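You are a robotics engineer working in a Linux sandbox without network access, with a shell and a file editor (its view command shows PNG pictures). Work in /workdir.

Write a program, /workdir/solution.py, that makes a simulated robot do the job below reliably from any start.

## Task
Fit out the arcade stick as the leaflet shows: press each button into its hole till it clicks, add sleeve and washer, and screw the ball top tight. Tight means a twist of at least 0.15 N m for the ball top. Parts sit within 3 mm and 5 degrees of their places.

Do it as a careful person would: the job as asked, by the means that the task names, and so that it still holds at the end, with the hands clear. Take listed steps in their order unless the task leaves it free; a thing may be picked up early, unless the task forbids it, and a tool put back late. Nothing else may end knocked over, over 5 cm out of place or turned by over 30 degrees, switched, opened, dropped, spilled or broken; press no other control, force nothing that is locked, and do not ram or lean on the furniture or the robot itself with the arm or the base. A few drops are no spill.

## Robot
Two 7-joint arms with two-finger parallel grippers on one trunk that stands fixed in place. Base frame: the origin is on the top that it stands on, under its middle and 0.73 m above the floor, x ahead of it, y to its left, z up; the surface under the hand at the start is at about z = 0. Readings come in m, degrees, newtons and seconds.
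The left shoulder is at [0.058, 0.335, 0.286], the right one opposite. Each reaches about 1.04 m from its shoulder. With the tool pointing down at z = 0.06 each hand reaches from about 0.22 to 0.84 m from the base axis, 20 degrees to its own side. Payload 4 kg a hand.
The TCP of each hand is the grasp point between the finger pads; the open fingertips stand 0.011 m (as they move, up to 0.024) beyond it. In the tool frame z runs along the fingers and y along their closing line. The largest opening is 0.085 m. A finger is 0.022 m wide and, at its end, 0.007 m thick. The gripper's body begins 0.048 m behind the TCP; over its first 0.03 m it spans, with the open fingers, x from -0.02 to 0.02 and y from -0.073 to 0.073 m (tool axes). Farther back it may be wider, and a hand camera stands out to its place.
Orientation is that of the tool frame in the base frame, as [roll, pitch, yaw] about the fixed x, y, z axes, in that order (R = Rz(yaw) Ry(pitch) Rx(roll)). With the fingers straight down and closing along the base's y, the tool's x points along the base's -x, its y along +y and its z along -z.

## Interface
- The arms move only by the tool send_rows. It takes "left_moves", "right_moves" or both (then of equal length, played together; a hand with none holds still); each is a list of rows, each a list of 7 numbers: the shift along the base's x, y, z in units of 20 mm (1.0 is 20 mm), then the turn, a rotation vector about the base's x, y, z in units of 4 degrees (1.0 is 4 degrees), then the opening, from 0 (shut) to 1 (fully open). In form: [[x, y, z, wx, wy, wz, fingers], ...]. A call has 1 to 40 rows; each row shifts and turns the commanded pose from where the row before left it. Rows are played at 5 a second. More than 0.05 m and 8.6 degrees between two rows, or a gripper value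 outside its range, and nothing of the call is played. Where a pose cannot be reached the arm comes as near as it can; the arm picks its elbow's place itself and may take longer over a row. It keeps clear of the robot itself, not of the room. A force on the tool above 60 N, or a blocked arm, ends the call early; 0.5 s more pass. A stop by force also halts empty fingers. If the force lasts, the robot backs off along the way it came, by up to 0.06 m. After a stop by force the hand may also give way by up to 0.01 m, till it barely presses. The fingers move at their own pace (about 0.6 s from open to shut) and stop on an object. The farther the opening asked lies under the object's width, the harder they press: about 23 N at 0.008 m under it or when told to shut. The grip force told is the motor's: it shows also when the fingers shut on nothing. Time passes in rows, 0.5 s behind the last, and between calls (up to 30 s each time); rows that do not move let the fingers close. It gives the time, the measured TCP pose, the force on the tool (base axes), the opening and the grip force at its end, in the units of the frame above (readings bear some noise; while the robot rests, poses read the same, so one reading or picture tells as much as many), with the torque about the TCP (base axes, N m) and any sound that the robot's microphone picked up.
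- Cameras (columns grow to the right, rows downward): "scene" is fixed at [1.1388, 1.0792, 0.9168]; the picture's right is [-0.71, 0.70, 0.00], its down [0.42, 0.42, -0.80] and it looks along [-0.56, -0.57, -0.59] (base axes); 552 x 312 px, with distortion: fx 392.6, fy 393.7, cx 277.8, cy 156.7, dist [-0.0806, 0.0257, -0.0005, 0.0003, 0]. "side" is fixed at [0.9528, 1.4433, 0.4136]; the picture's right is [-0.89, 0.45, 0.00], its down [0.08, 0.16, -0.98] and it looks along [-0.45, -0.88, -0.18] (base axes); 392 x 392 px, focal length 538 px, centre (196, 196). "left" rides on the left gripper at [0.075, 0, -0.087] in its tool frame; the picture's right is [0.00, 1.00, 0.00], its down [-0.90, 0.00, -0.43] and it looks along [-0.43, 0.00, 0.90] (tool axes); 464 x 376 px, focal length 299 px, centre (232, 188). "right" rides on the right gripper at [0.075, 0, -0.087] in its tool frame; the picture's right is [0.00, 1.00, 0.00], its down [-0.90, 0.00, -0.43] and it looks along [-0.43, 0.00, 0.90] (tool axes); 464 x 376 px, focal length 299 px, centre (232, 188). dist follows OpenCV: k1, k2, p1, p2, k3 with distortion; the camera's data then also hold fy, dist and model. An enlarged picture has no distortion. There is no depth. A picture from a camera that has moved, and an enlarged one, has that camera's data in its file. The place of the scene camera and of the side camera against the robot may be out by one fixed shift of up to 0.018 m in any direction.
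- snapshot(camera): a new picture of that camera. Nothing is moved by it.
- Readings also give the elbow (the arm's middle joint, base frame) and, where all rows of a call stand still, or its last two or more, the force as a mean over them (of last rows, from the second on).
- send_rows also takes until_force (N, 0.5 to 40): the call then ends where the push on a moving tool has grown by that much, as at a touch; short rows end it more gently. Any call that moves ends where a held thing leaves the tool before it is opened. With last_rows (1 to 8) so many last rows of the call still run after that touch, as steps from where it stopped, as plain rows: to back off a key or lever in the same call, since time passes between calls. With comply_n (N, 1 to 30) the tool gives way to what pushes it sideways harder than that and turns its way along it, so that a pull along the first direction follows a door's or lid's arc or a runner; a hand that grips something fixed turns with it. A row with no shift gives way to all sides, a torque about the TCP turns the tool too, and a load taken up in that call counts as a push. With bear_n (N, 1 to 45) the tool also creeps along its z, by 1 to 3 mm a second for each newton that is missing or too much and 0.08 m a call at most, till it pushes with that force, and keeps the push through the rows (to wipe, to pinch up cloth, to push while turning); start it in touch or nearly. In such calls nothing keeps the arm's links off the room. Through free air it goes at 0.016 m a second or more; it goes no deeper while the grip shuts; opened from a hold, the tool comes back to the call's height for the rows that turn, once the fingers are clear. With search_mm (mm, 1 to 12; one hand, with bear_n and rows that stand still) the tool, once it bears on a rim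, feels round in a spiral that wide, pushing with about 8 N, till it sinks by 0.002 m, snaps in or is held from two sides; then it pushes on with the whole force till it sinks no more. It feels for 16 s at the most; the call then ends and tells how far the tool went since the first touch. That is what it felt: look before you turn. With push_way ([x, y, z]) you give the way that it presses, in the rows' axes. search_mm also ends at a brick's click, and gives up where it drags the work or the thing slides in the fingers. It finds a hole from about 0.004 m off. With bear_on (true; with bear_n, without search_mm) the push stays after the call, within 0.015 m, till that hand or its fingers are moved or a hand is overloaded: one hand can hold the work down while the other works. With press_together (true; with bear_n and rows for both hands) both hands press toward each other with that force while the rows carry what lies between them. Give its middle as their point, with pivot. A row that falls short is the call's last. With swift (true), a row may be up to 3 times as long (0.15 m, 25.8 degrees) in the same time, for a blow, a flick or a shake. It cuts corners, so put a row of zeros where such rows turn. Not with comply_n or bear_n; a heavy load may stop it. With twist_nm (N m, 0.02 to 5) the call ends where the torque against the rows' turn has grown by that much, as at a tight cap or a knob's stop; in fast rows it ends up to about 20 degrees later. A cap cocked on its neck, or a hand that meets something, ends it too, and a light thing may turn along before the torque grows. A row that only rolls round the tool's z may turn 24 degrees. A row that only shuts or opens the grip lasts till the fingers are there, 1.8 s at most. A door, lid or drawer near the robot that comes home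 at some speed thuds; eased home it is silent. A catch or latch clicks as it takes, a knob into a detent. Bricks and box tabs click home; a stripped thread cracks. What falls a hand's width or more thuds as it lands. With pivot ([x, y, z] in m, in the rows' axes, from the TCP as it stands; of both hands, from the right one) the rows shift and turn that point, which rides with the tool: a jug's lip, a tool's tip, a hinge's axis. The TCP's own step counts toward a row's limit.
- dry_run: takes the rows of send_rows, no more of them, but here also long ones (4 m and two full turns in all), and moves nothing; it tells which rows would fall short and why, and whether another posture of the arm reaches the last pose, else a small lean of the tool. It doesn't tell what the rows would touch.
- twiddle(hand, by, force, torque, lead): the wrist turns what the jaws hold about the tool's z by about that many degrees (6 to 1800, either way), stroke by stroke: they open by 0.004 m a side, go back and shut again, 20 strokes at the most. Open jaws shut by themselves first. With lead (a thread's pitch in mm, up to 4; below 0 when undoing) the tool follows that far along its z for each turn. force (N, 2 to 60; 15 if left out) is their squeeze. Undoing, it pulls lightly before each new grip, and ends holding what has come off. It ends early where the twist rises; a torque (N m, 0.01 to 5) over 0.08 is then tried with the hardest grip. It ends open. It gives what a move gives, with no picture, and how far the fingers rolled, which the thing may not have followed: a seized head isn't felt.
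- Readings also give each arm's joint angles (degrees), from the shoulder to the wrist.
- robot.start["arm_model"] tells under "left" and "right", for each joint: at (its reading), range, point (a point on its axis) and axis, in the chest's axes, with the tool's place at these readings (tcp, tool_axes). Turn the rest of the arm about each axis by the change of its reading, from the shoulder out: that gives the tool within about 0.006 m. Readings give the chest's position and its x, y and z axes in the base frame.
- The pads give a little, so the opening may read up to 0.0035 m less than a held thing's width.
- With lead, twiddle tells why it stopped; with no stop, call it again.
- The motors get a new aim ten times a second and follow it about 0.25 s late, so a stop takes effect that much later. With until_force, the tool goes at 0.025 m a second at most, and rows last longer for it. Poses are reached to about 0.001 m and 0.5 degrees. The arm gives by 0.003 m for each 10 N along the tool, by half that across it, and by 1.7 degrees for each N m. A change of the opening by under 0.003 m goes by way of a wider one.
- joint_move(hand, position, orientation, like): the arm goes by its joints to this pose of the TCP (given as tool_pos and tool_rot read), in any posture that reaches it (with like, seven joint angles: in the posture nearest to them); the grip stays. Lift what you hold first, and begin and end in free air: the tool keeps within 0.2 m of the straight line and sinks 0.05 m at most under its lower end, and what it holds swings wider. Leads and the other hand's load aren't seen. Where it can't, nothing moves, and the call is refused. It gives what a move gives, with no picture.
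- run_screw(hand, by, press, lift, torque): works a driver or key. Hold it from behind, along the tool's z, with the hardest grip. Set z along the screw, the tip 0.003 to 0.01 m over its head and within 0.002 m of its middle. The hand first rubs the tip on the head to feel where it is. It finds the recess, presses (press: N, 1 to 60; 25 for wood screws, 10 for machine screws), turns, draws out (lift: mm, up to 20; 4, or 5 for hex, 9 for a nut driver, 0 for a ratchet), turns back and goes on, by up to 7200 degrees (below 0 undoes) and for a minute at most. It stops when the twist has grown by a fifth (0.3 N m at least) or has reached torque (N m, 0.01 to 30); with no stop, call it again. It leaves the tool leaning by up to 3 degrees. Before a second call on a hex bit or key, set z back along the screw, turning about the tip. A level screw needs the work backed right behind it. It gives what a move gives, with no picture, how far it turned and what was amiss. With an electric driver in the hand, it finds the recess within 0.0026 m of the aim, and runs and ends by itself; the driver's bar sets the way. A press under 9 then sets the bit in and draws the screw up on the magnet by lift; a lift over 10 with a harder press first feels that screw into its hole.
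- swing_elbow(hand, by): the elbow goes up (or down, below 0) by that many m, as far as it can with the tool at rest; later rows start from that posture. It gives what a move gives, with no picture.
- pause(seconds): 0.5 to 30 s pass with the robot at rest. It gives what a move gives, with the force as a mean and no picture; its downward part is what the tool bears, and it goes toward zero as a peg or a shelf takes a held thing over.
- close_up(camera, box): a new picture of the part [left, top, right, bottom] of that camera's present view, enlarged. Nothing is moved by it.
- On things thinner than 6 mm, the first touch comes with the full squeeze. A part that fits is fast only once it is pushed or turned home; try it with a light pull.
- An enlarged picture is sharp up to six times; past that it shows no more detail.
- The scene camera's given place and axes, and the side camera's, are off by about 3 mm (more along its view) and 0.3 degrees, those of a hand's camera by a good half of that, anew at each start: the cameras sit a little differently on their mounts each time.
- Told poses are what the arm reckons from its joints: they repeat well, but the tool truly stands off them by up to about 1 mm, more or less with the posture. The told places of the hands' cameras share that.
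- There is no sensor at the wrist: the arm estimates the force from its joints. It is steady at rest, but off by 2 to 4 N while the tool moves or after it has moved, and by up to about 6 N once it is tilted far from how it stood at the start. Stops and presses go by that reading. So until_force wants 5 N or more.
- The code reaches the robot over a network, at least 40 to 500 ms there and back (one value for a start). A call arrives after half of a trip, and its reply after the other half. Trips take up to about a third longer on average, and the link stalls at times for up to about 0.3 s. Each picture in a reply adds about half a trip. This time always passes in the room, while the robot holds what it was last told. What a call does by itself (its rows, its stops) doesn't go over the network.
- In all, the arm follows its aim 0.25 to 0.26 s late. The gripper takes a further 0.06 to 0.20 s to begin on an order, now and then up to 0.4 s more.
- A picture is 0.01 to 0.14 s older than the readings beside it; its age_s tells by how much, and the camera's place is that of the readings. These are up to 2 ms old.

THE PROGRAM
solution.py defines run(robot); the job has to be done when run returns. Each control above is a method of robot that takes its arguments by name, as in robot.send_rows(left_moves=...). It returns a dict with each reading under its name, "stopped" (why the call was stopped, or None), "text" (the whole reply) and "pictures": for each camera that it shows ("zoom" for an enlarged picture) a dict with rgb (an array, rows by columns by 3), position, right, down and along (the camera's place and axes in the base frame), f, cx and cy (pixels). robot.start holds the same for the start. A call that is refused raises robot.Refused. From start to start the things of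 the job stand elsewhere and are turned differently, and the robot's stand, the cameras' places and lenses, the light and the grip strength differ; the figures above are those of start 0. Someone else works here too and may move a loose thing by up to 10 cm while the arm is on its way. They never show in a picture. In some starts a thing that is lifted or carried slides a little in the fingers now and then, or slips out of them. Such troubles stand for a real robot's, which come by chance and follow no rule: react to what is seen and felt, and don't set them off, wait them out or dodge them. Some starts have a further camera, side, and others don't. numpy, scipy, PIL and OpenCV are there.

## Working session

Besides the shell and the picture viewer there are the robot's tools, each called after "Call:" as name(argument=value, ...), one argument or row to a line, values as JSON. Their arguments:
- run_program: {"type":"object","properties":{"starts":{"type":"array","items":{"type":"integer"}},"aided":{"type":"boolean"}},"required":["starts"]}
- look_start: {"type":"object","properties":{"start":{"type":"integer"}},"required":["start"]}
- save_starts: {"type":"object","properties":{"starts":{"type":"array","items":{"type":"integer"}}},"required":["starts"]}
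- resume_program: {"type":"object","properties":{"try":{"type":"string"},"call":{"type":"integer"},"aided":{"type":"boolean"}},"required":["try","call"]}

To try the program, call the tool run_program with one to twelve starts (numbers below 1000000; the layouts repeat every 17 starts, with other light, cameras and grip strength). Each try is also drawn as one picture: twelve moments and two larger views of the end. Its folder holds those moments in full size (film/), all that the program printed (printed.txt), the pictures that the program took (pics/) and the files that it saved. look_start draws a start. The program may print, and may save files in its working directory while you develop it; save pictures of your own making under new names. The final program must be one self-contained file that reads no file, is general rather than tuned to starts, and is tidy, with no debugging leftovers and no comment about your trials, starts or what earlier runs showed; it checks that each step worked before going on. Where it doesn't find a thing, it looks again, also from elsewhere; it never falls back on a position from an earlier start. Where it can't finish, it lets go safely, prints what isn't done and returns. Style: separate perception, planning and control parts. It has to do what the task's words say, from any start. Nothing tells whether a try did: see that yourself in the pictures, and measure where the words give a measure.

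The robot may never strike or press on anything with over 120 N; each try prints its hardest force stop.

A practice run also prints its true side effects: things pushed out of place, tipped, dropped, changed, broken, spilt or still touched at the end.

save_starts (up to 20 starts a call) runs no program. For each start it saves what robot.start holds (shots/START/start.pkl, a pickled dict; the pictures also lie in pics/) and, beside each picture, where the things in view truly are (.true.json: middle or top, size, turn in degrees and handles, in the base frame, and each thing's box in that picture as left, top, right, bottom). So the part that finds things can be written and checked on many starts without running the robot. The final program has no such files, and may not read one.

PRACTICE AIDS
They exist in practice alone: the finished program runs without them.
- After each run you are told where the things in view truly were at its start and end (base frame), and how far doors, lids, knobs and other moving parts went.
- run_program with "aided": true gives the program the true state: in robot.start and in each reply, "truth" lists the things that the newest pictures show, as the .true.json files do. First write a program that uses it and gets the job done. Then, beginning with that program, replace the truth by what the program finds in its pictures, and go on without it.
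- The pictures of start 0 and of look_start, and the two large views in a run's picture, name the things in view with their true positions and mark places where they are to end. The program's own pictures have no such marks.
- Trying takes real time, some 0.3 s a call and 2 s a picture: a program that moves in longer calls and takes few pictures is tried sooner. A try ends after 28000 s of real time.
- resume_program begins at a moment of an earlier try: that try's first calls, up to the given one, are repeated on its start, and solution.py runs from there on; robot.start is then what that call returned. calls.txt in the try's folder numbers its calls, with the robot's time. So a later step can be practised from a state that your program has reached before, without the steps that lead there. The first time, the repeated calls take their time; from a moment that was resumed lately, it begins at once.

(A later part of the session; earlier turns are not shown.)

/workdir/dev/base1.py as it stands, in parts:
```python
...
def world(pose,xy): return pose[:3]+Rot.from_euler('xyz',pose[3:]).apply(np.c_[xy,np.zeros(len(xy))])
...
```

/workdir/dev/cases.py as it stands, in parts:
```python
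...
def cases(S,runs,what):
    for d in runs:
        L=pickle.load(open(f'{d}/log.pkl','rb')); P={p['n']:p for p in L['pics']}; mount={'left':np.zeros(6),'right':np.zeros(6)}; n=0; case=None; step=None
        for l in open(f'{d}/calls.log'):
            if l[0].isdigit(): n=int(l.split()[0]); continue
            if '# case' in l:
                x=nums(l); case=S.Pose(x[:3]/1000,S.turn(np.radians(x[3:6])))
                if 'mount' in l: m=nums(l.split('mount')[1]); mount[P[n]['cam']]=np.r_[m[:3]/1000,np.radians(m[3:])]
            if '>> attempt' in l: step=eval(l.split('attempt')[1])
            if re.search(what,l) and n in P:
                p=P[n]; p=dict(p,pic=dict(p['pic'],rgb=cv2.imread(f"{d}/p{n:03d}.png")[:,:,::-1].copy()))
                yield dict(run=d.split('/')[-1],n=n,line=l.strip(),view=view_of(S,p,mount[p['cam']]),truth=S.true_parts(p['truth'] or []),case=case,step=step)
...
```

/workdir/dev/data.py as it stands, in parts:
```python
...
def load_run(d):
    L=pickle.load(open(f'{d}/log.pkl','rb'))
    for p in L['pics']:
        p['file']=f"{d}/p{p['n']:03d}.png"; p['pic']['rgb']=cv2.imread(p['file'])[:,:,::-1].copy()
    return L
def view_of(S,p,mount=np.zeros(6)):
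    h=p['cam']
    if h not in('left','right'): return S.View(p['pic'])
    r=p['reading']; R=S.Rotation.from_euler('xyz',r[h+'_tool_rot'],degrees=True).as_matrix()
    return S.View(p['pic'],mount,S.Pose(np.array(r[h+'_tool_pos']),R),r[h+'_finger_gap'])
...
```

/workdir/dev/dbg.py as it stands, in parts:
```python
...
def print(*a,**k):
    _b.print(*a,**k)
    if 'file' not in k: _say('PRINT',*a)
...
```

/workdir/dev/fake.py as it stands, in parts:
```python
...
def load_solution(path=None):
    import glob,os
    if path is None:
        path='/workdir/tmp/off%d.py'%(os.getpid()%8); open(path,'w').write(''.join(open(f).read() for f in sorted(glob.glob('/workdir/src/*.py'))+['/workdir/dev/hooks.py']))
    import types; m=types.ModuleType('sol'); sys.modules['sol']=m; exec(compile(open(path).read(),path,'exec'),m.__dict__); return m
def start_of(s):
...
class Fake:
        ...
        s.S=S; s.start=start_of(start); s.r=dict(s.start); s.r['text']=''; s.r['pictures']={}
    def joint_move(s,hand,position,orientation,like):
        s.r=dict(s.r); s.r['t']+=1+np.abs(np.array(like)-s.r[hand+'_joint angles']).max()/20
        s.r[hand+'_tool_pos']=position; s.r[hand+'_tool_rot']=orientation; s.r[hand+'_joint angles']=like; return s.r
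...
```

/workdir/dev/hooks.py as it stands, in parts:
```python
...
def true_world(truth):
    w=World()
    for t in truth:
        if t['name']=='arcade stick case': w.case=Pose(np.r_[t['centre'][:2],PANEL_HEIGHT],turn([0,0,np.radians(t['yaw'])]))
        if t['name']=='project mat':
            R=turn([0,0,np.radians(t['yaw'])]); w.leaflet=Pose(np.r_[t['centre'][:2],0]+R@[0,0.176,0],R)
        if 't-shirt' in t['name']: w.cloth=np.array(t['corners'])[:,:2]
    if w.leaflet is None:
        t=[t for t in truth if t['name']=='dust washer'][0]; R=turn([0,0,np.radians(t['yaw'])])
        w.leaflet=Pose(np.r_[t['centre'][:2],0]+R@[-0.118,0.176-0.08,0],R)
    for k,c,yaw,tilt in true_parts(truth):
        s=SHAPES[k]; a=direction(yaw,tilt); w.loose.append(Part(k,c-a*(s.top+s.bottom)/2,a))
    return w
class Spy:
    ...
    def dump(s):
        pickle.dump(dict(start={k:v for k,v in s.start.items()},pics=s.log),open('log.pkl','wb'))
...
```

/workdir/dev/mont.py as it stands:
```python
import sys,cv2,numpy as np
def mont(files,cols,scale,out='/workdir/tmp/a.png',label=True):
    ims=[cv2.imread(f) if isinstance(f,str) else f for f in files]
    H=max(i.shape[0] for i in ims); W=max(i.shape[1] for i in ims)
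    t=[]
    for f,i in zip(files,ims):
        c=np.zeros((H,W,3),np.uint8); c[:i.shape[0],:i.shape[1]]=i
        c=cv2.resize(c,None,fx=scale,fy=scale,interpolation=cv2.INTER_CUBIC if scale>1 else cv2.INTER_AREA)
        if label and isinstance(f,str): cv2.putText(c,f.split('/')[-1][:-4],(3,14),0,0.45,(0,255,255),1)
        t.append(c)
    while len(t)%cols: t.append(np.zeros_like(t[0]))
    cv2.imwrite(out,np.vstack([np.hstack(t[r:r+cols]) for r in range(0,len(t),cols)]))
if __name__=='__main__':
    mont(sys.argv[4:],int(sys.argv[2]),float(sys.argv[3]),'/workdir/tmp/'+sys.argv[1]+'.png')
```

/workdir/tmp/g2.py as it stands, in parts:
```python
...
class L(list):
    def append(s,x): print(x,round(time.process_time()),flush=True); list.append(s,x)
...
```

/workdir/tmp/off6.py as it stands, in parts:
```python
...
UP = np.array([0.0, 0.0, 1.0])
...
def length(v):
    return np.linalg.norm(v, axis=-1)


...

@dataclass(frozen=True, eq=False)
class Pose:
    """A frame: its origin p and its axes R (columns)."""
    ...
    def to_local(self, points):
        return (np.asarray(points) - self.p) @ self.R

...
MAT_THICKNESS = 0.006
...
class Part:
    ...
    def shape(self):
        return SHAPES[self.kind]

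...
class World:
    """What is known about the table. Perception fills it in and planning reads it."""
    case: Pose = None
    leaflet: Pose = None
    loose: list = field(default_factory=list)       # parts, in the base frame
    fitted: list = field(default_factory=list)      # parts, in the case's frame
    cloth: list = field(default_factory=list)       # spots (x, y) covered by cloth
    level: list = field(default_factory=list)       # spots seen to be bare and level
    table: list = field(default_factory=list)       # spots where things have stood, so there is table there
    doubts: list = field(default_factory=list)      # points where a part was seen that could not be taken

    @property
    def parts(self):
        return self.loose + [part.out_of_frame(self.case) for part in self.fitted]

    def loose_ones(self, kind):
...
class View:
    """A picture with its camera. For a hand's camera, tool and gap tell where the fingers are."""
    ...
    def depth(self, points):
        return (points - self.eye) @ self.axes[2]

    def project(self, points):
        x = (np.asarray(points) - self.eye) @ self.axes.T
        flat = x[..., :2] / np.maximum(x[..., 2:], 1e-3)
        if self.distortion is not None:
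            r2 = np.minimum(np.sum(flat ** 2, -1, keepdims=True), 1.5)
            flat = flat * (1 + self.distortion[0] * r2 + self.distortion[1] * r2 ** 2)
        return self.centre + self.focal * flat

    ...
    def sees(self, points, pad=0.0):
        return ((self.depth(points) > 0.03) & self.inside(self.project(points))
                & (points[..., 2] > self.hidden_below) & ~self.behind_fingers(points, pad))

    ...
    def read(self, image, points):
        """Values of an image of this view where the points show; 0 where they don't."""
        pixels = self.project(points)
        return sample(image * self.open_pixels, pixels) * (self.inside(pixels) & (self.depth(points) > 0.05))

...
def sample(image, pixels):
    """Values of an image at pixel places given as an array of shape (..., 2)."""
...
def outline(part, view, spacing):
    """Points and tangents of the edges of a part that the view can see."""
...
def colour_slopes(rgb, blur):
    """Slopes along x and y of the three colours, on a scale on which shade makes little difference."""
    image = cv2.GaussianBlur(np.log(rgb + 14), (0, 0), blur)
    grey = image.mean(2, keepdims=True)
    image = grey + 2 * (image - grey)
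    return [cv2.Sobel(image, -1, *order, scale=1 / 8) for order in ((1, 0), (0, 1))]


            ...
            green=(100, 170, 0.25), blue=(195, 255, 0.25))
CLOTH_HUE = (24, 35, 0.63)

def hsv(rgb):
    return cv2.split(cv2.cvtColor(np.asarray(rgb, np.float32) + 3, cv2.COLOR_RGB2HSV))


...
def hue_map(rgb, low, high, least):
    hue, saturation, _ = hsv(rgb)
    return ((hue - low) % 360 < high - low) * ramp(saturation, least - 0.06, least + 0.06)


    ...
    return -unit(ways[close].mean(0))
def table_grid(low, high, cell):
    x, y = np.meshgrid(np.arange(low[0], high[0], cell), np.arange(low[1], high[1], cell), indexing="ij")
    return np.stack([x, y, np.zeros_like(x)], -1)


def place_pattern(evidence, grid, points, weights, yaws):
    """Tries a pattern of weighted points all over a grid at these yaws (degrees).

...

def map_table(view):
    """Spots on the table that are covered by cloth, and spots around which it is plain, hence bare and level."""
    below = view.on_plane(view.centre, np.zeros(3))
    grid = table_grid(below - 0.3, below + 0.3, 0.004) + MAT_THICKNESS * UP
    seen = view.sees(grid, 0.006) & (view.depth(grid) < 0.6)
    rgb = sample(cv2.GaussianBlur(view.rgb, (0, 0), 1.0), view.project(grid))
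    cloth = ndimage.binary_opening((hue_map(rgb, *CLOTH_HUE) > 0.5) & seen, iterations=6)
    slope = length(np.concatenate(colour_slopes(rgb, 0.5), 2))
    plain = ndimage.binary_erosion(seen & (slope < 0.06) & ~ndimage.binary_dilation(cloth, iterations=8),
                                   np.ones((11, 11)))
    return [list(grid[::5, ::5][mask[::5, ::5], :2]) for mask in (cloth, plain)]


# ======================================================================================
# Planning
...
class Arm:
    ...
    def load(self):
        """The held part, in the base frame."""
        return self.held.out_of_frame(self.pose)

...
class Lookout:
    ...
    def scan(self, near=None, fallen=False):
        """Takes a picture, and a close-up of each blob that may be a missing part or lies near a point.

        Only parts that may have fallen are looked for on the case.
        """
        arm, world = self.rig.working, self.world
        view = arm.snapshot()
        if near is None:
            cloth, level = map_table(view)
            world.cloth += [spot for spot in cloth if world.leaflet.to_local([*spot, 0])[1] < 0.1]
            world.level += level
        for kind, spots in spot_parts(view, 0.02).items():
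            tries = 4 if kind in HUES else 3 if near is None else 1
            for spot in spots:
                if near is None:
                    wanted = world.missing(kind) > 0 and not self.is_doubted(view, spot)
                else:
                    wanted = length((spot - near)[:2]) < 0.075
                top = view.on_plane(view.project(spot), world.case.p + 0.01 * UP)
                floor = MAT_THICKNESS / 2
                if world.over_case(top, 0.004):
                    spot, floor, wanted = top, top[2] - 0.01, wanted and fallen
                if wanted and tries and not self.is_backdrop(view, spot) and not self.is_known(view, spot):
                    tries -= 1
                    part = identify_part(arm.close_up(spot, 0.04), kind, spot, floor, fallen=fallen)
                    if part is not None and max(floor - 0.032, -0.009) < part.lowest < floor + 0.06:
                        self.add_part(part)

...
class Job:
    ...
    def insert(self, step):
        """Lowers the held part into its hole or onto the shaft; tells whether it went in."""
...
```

```bash
cd /workdir; cp -r src src_bak_1020; python3 - <<'P'
import sys; sys.path.insert(0,'dev'); from ed import *
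sub(SC,'''def table_grid(low, high, cell):
    x, y = np.meshgrid(np.arange(low[0], high[0], cell), np.arange(low[1], high[1], cell), indexing="ij")
    return np.stack([x, y, np.zeros_like(x)], -1)


''','')
sub(C,'''@dataclass(frozen=True, eq=False)
class Pose:''','''def table_grid(low, high, cell):
    x, y = np.meshgrid(np.arange(low[0], high[0], cell), np.arange(low[1], high[1], cell), indexing="ij")
    return np.stack([x, y, np.zeros_like(x)], -1)


@dataclass(frozen=True, eq=False)
class Pose:''')
sub(C,'''@dataclass
class World:''','''CELL = 0.004
TABLE = table_grid((-0.4, -0.8), (1.2, 1.2), CELL) + MAT_THICKNESS * UP


class Heap:
    """The cloth on the table, mapped on the grid TABLE. It hides table behind it, so one look at bare table counts."""
    HEIGHT = 0.11

    def __init__(self):
        self.covered, self.bare = np.zeros((2, *TABLE.shape[:2]), bool)
        self.outside = np.ones(TABLE.shape[:2], np.float32)

    def add(self, covered, bare):
        self.covered, self.bare = self.covered | covered, self.bare | bare
        heap = ndimage.binary_opening(self.covered & ~self.bare, iterations=2)
        if heap.sum() * CELL ** 2 > 0.004:
            cells = ndimage.distance_transform_edt(~heap) - ndimage.distance_transform_edt(heap)
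            self.outside = (CELL * cells).astype(np.float32)

    def distance(self, points):
        """A rough distance to the heap, which is taken to rise steeply from its outline."""
        outside = sample(self.outside, (points - TABLE[0, 0])[..., 1::-1] / CELL)
        return np.maximum(0.45 * points[..., 2] + 0.9 * outside, points[..., 2] - self.HEIGHT)


@dataclass
class World:''')
sub(C,'''    cloth: list = field(default_factory=list)       # spots (x, y) covered by cloth
''','''    cloth: Heap = field(default_factory=Heap)
''')
s=open(SC).read(); i=s.index('def map_table'); 
s=s[:i]+'''def map_table(view):
    """Masks on the grid TABLE: where cloth lies, where none does, and where the table is plain, hence level."""
    seen = view.sees(TABLE, 0.006) & (view.depth(TABLE) < 0.6)
    rgb = sample(cv2.GaussianBlur(view.rgb, (0, 0), 1.0), view.project(TABLE))
    tinted = (hue_map(rgb, *CLOTH_HUE) > 0.5) & seen
    cloth = ndimage.binary_propagation(ndimage.binary_opening(tinted, iterations=6), mask=tinted)
    cloth = ndimage.binary_fill_holes(ndimage.binary_closing(cloth, iterations=3))
    bare = seen & ~cloth & (cloth.any() | (hsv(rgb)[1] < CLOTH_HUE[2] - 0.1))
    slope = length(np.concatenate(colour_slopes(rgb, 0.5), 2))
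    plain = seen & (slope < 0.06) & ~ndimage.binary_dilation(cloth, iterations=8)
    return cloth, bare, ndimage.binary_erosion(plain, np.ones((11, 11)))


'''
open(SC,'w').write(s)
sub(LO,'''            cloth, level = map_table(view)
            world.cloth += [spot for spot in cloth if world.leaflet.to_local([*spot, 0])[1] < 0.1]
            world.level += level
''','''            cloth, bare, level = map_table(view)
            world.cloth.add(cloth & (world.leaflet.to_local(TABLE)[..., 1] < 0.1), bare)
            world.level += list(TABLE[::5, ::5][level[::5, ::5], :2])
''')
P
cat > tmp/cl.py <<'P'
import sys,re,json,os; sys.path.insert(0,'/workdir/dev')
from data import *
from fake import *
S=load_solution()
tiles=[]
for d in sorted(glob.glob('/workdir/runs/01[1-8]_*')):
    if not os.path.exists(d+'/calls.log'): continue
    lines=open(d+'/calls.log').read().split('\n')
    try: a=next(i for i,l in enumerate(lines) if '>> search' in l); b=next(i for i,l in enumerate(lines) if '>> attempt' in l)
    except StopIteration: continue
    ns=[int(l.split()[0]) for l in lines[a:b] if re.match(r'\d+ snapshot',l)]
    if os.path.exists(d+'/log.pkl'):
        L=pickle.load(open(d+'/log.pkl','rb')); P={p['n']:p for p in L['pics']}
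        views=[view_of(S,dict(P[n],pic=dict(P[n]['pic'],rgb=cv2.imread(f"{d}/p{n:03d}.png")[:,:,::-1].copy()))) for n in ns]
    else:
        js=sorted(glob.glob(d+'/pics/*_left.json'))[1:]; k=[int(l.split()[0]) for l in lines if re.match(r'\d+ snapshot',l)]
        views=[]
        for n in ns:
            j=json.load(open(js[k.index(n)])); j={a:(np.array(b) if isinstance(b,list) else b) for a,b in j.items()}; j['rgb']=cv2.imread(f"{d}/p{n:03d}.png")[:,:,::-1].copy()
            A=np.array([j['right'],j['down'],j['along']]); R=(np.linalg.inv(S.CAMERA_AXES)@A).T
            views.append(S.View(j,np.zeros(6),S.Pose(j['position']-R@S.CAMERA_PLACE,R),0.085))
        pickle.dump([(v.picture,v.tool.p,v.tool.R) for v in views],open('/workdir/tmp/v38.pkl','wb'))
    n=int(d.split('start')[1]); w=S.true_world(start_of(n%17)['truth']); H=S.Heap(); t=time.time()
    im=np.zeros(S.TABLE.shape,np.uint8)
    for v in views:
        c,b,l=S.map_table(v); H.add(c&(w.leaflet.to_local(S.TABLE)[...,1]<0.1),b)
        seen=v.sees(S.TABLE,0.006)&(v.depth(S.TABLE)<0.6); im[seen]=S.sample(v.rgb,v.project(S.TABLE))[seen][:,::-1]
    im=cv2.resize(im,None,fx=1,fy=1)
    for m,col in((H.covered,(255,0,0)),(H.outside<0,(0,255,255))):
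        cv2.drawContours(im,cv2.findContours(m.astype(np.uint8),0,1)[0],-1,col,1)
    im=im[50:330,100:400].copy(); cv2.putText(im,d[-11:],(2,12),0,0.45,(255,255,255),1); tiles.append(im)
    print(d[-11:],len(views),'%.2f s/view'%((time.time()-t)/len(views)),'area',(H.outside<0).sum()*16/100,'cm2',S.TABLE[H.outside<0][:,:2].mean(0) if (H.outside<0).any() else '')
while len(tiles)%6: tiles.append(tiles[0]*0)
cv2.imwrite('/workdir/tmp/a.png',np.vstack([np.hstack(tiles[i:i+6]) for i in range(0,len(tiles),6)]))
P
sed -i "s/        if 't-shirt' in t\['name'\]: w.cloth=np.array(t\['corners'\])\[:,:2\]/        if 't-shirt' in t['name']: w.shirt=np.array(t['corners'])[:,:2]/" dev/hooks.py
export OMP_NUM_THREADS=1 OPENBLAS_NUM_THREADS=1; python3 tmp/cl.py
```

```text
011_start14 5 0.35 s/view area 278.56 cm2 [ 0.1609 -0.184 ]
/011_start5 4 0.34 s/view area 283.36 cm2 [ 0.1921 -0.1486]
/011_start7 2 0.34 s/view area 0.0 cm2 
/011_start8 5 0.35 s/view area 264.8 cm2 [ 0.1898 -0.148 ]
015_start18 19 0.34 s/view area 267.52 cm2 [ 0.4415 -0.1242]
015_start22 19 0.32 s/view area 264.96 cm2 [ 0.1895 -0.1473]
/015_start7 5 0.34 s/view area 275.04 cm2 [ 0.1597 -0.183 ]
016_start18 5 0.34 s/view area 276.48 cm2 [ 0.4408 -0.1245]
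/016_start7 5 0.35 s/view area 274.08 cm2 [ 0.1592 -0.1825]
017_start35 5 0.34 s/view area 271.84 cm2 [ 0.4405 -0.1196]
017_start36 4 0.33 s/view area 62.08 cm2 [ 0.1953 -0.1221]
017_start37 5 0.33 s/view area 247.36 cm2 [ 0.1605 -0.1106]
017_start40 4 0.33 s/view area 281.44 cm2 [ 0.4399 -0.3217]
017_start45 4 0.33 s/view area 273.76 cm2 [ 0.4417 -0.4181]
017_start46 5 0.35 s/view area 238.56 cm2 [ 0.4383 -0.3154]
018_start38 4 0.37 s/view area 248.32 cm2 [ 0.1611 -0.1797]
018_start42 5 0.36 s/view area 198.56 cm2 [ 0.1913 -0.1371]
018_start43 6 0.35 s/view area 150.24 cm2 [ 0.1724 -0.1899]
018_start44 5 0.36 s/view area 157.12 cm2 [ 0.3953 -0.036 ]
018_start47 5 0.36 s/view area 272.8 cm2 [ 0.1535 -0.1848]
018_start49 5 0.37 s/view area 247.84 cm2 [ 0.1597 -0.1833]
018_start50 5 0.36 s/view area 117.92 cm2 [ 0.2084 -0.1404]
018_start51 3 0.37 s/view area 266.08 cm2 [ 0.1608 -0.108 ]
```

View /workdir/tmp/a.png

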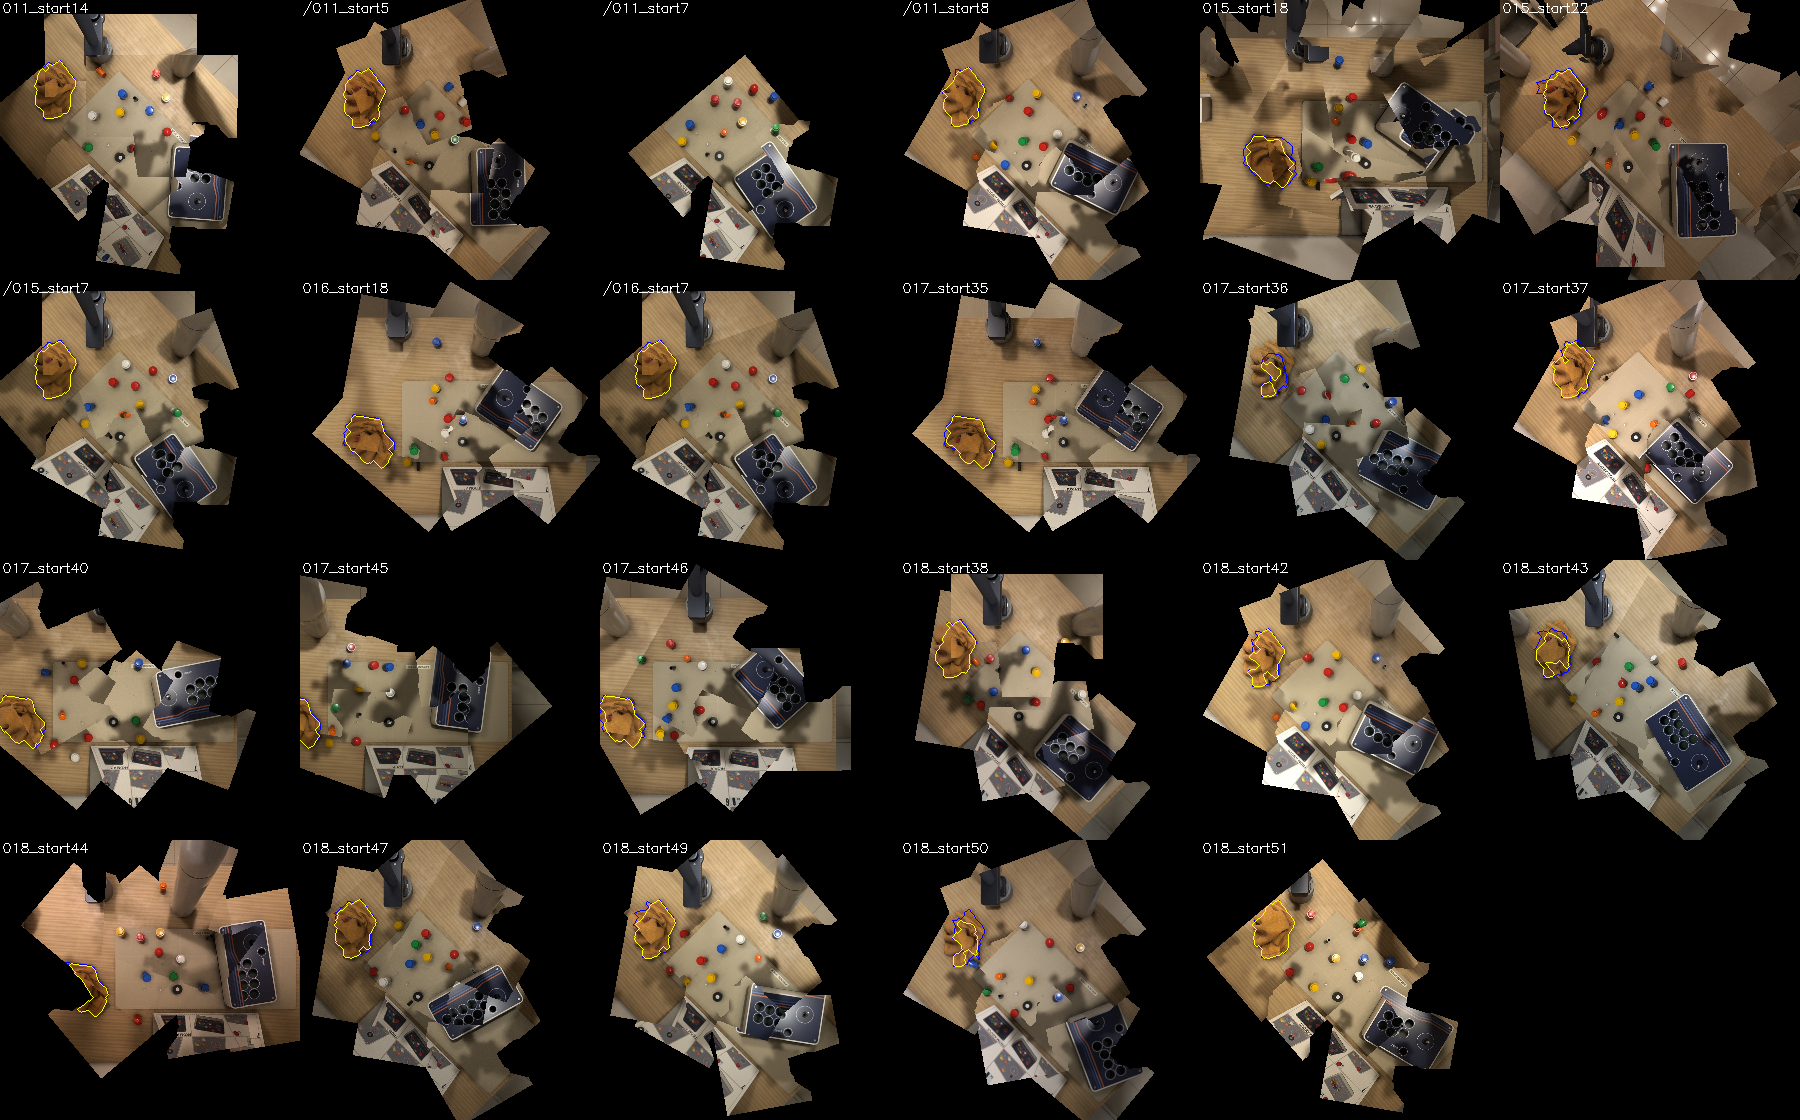

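```bash
cd /workdir; cat > tmp/cl2.py <<'P'
import sys,re,json,os; sys.path.insert(0,'/workdir/dev')
from data import *
from fake import *
S=load_solution()
for d in sorted(glob.glob('/workdir/runs/01[78]_*')):
    if not os.path.exists(d+'/log.pkl'): continue
    lines=open(d+'/calls.log').read().split('\n')
    a=next(i for i,l in enumerate(lines) if '>> search' in l); b=next(i for i,l in enumerate(lines) if '>> attempt' in l)
    ns=[int(l.split()[0]) for l in lines[a:b] if re.match(r'\d+ snapshot',l)]
    L=pickle.load(open(d+'/log.pkl','rb')); P={p['n']:p for p in L['pics']}
    views=[view_of(S,dict(P[n],pic=dict(P[n]['pic'],rgb=cv2.imread(f"{d}/p{n:03d}.png")[:,:,::-1].copy()))) for n in ns]
    n=int(d.split('start')[1]); T=start_of(n%17)['truth']; w=S.true_world(T); c=np.array([t for t in T if 'shirt' in t['name']][0]['centre'])
    r=S.length((S.TABLE-c)[...,:2]); C=[];W=[]
    for v in views:
        seen=v.sees(S.TABLE,0.006)&(v.depth(S.TABLE)<0.6); rgb=S.sample(cv2.GaussianBlur(v.rgb,(0,0),1.0),v.project(S.TABLE)); h,s,val=S.hsv(rgb)
        l=w.leaflet.to_local(S.TABLE)
        C.append(np.stack([h,s],-1)[seen&(r<0.06)]); W.append(np.stack([h,s],-1)[seen&(r>0.135)&(r<0.2)&(l[...,0]>0.31)&(l[...,1]<0)])
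    C,W=np.concatenate(C),np.concatenate(W)
    f=lambda x:' '.join('%.2f'%v for v in np.percentile(x[:,1],[3,10,50,90,97]))+'  hue '+' '.join('%.0f'%v for v in np.percentile(x[:,0],[3,50,97])) if len(x) else ''
    print(d[-11:],'cloth',f(C),'| wood',f(W))
P
export OMP_NUM_THREADS=1 OPENBLAS_NUM_THREADS=1; python3 tmp/cl2.py
```

```text
017_start35 cloth 0.60 0.65 0.71 0.73 0.76  hue 25 30 31 | wood 0.30 0.30 0.44 0.47 0.58  hue 31 34 52
017_start36 cloth 0.54 0.59 0.64 0.68 0.76  hue 28 33 34 | wood 0.13 0.17 0.26 0.34 0.40  hue 32 38 223
017_start37 cloth 0.61 0.65 0.70 0.71 0.78  hue 25 30 31 | wood 0.08 0.18 0.35 0.45 0.47  hue 26 32 283
017_start40 cloth 0.64 0.66 0.71 0.74 0.80  hue 28 30 32 | wood 0.29 0.29 0.43 0.48 0.81  hue 20 34 38
017_start45 cloth 0.62 0.66 0.71 0.75 0.83  hue 26 32 33 | wood 0.29 0.30 0.43 0.48 0.90  hue 24 36 99
017_start46 cloth 0.60 0.63 0.68 0.70 0.78  hue 27 32 33 | wood 0.24 0.24 0.38 0.43 0.77  hue 33 36 43
018_start42 cloth 0.58 0.63 0.68 0.70 0.73  hue 28 32 33 | wood 0.26 0.27 0.39 0.44 0.76  hue 6 35 41
018_start43 cloth 0.57 0.62 0.66 0.69 0.75  hue 29 33 34 | wood 0.17 0.19 0.29 0.38 0.64  hue 12 37 222
018_start44 cloth 0.68 0.70 0.74 0.80 0.85  hue 25 27 28 | wood 0.34 0.35 0.40 0.47 0.51  hue 26 28 30
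018_start47 cloth 0.62 0.67 0.71 0.73 0.76  hue 26 31 32 | wood 0.12 0.29 0.40 0.47 0.86  hue 26 35 226
018_start49 cloth 0.59 0.64 0.69 0.71 0.73  hue 27 32 33 | wood 0.12 0.26 0.36 0.43 0.50  hue 27 36 223
018_start50 cloth 0.58 0.61 0.66 0.69 0.78  hue 27 31 32 | wood 0.16 0.21 0.36 0.40 0.43  hue 31 33 230
018_start51 cloth 0.65 0.68 0.71 0.73 0.75  hue 28 32 33 | wood 0.04 0.32 0.39 0.65 0.85  hue 5 34 316
```

```bash
cd /workdir; python3 - <<'P'
import sys; sys.path.insert(0,'dev'); from ed import *
sub(SC,'''    tinted = (hue_map(rgb, *CLOTH_HUE) > 0.5) & seen
    cloth = ndimage.binary_propagation(ndimage.binary_opening(tinted, iterations=6), mask=tinted)
    cloth = ndimage.binary_fill_holes(ndimage.binary_closing(cloth, iterations=3))
    bare = seen & ~cloth & (cloth.any() | (hsv(rgb)[1] < CLOTH_HUE[2] - 0.1))
''','''    cloth, saturation = ndimage.binary_opening((hue_map(rgb, *CLOTH_HUE) > 0.5) & seen, iterations=5), hsv(rgb)[1]
    if cloth.any():
        tinted = (hue_map(rgb, *CLOTH_HUE[:2], np.median(saturation[cloth]) - 0.11) > 0.5) & seen
        cloth = ndimage.binary_dilation(cloth, iterations=15, mask=ndimage.binary_opening(tinted))
        cloth = ndimage.binary_fill_holes(ndimage.binary_closing(cloth, iterations=3))
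        cloth &= cloth.sum() * CELL ** 2 < Heap.AREAS[1]
    bare = seen & ~cloth & (cloth.any() | (saturation < CLOTH_HUE[2] - 0.1))
''')
sub(PA,"CLOTH_HUE = (24, 35, 0.63)","CLOTH_HUE = (23, 37, 0.62)")
sub(C,'''    HEIGHT = 0.11
''','''    HEIGHT = 0.11
    AREAS = (0.004, 0.06)       # the least and the most that it may cover, in square metres
''')
sub(C,"if heap.sum() * CELL ** 2 > 0.004:","if heap.sum() * CELL ** 2 > self.AREAS[0]:")
P
export OMP_NUM_THREADS=1 OPENBLAS_NUM_THREADS=1; python3 tmp/cl.py
```

```text
011_start14 5 0.35 s/view area 284.8 cm2 [ 0.1602 -0.185 ]
/011_start5 4 0.32 s/view area 286.72 cm2 [ 0.1923 -0.1484]
/011_start7 2 0.31 s/view area 0.0 cm2 
/011_start8 5 0.34 s/view area 285.76 cm2 [ 0.1874 -0.1511]
015_start18 19 0.33 s/view area 275.04 cm2 [ 0.4413 -0.1237]
015_start22 19 0.32 s/view area 260.64 cm2 [ 0.1911 -0.1503]
/015_start7 5 0.33 s/view area 283.36 cm2 [ 0.1583 -0.1837]
016_start18 5 0.34 s/view area 289.6 cm2 [ 0.4409 -0.1249]
/016_start7 5 0.33 s/view area 283.52 cm2 [ 0.1582 -0.1838]
017_start35 5 0.34 s/view area 285.92 cm2 [ 0.4419 -0.1215]
017_start36 4 0.33 s/view area 185.44 cm2 [ 0.1769 -0.1183]
017_start37 5 0.32 s/view area 274.72 cm2 [ 0.1581 -0.1131]
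017_start40 4 0.33 s/view area 291.68 cm2 [ 0.4402 -0.3227]
017_start45 4 0.31 s/view area 280.48 cm2 [ 0.4422 -0.4187]
017_start46 5 0.34 s/view area 276.96 cm2 [ 0.4391 -0.3218]
018_start38 4 0.33 s/view area 281.92 cm2 [ 0.1553 -0.1875]
018_start42 5 0.33 s/view area 275.84 cm2 [ 0.1913 -0.1504]
018_start43 6 0.33 s/view area 209.12 cm2 [ 0.1674 -0.1941]
018_start44 5 0.31 s/view area 150.88 cm2 [ 0.3947 -0.038 ]
018_start47 5 0.32 s/view area 282.72 cm2 [ 0.153 -0.185]
018_start49 5 0.31 s/view area 284.64 cm2 [ 0.1563 -0.1879]
018_start50 5 0.31 s/view area 251.84 cm2 [ 0.1894 -0.1499]
018_start51 3 0.32 s/view area 280.0 cm2 [ 0.1595 -0.11  ]
```

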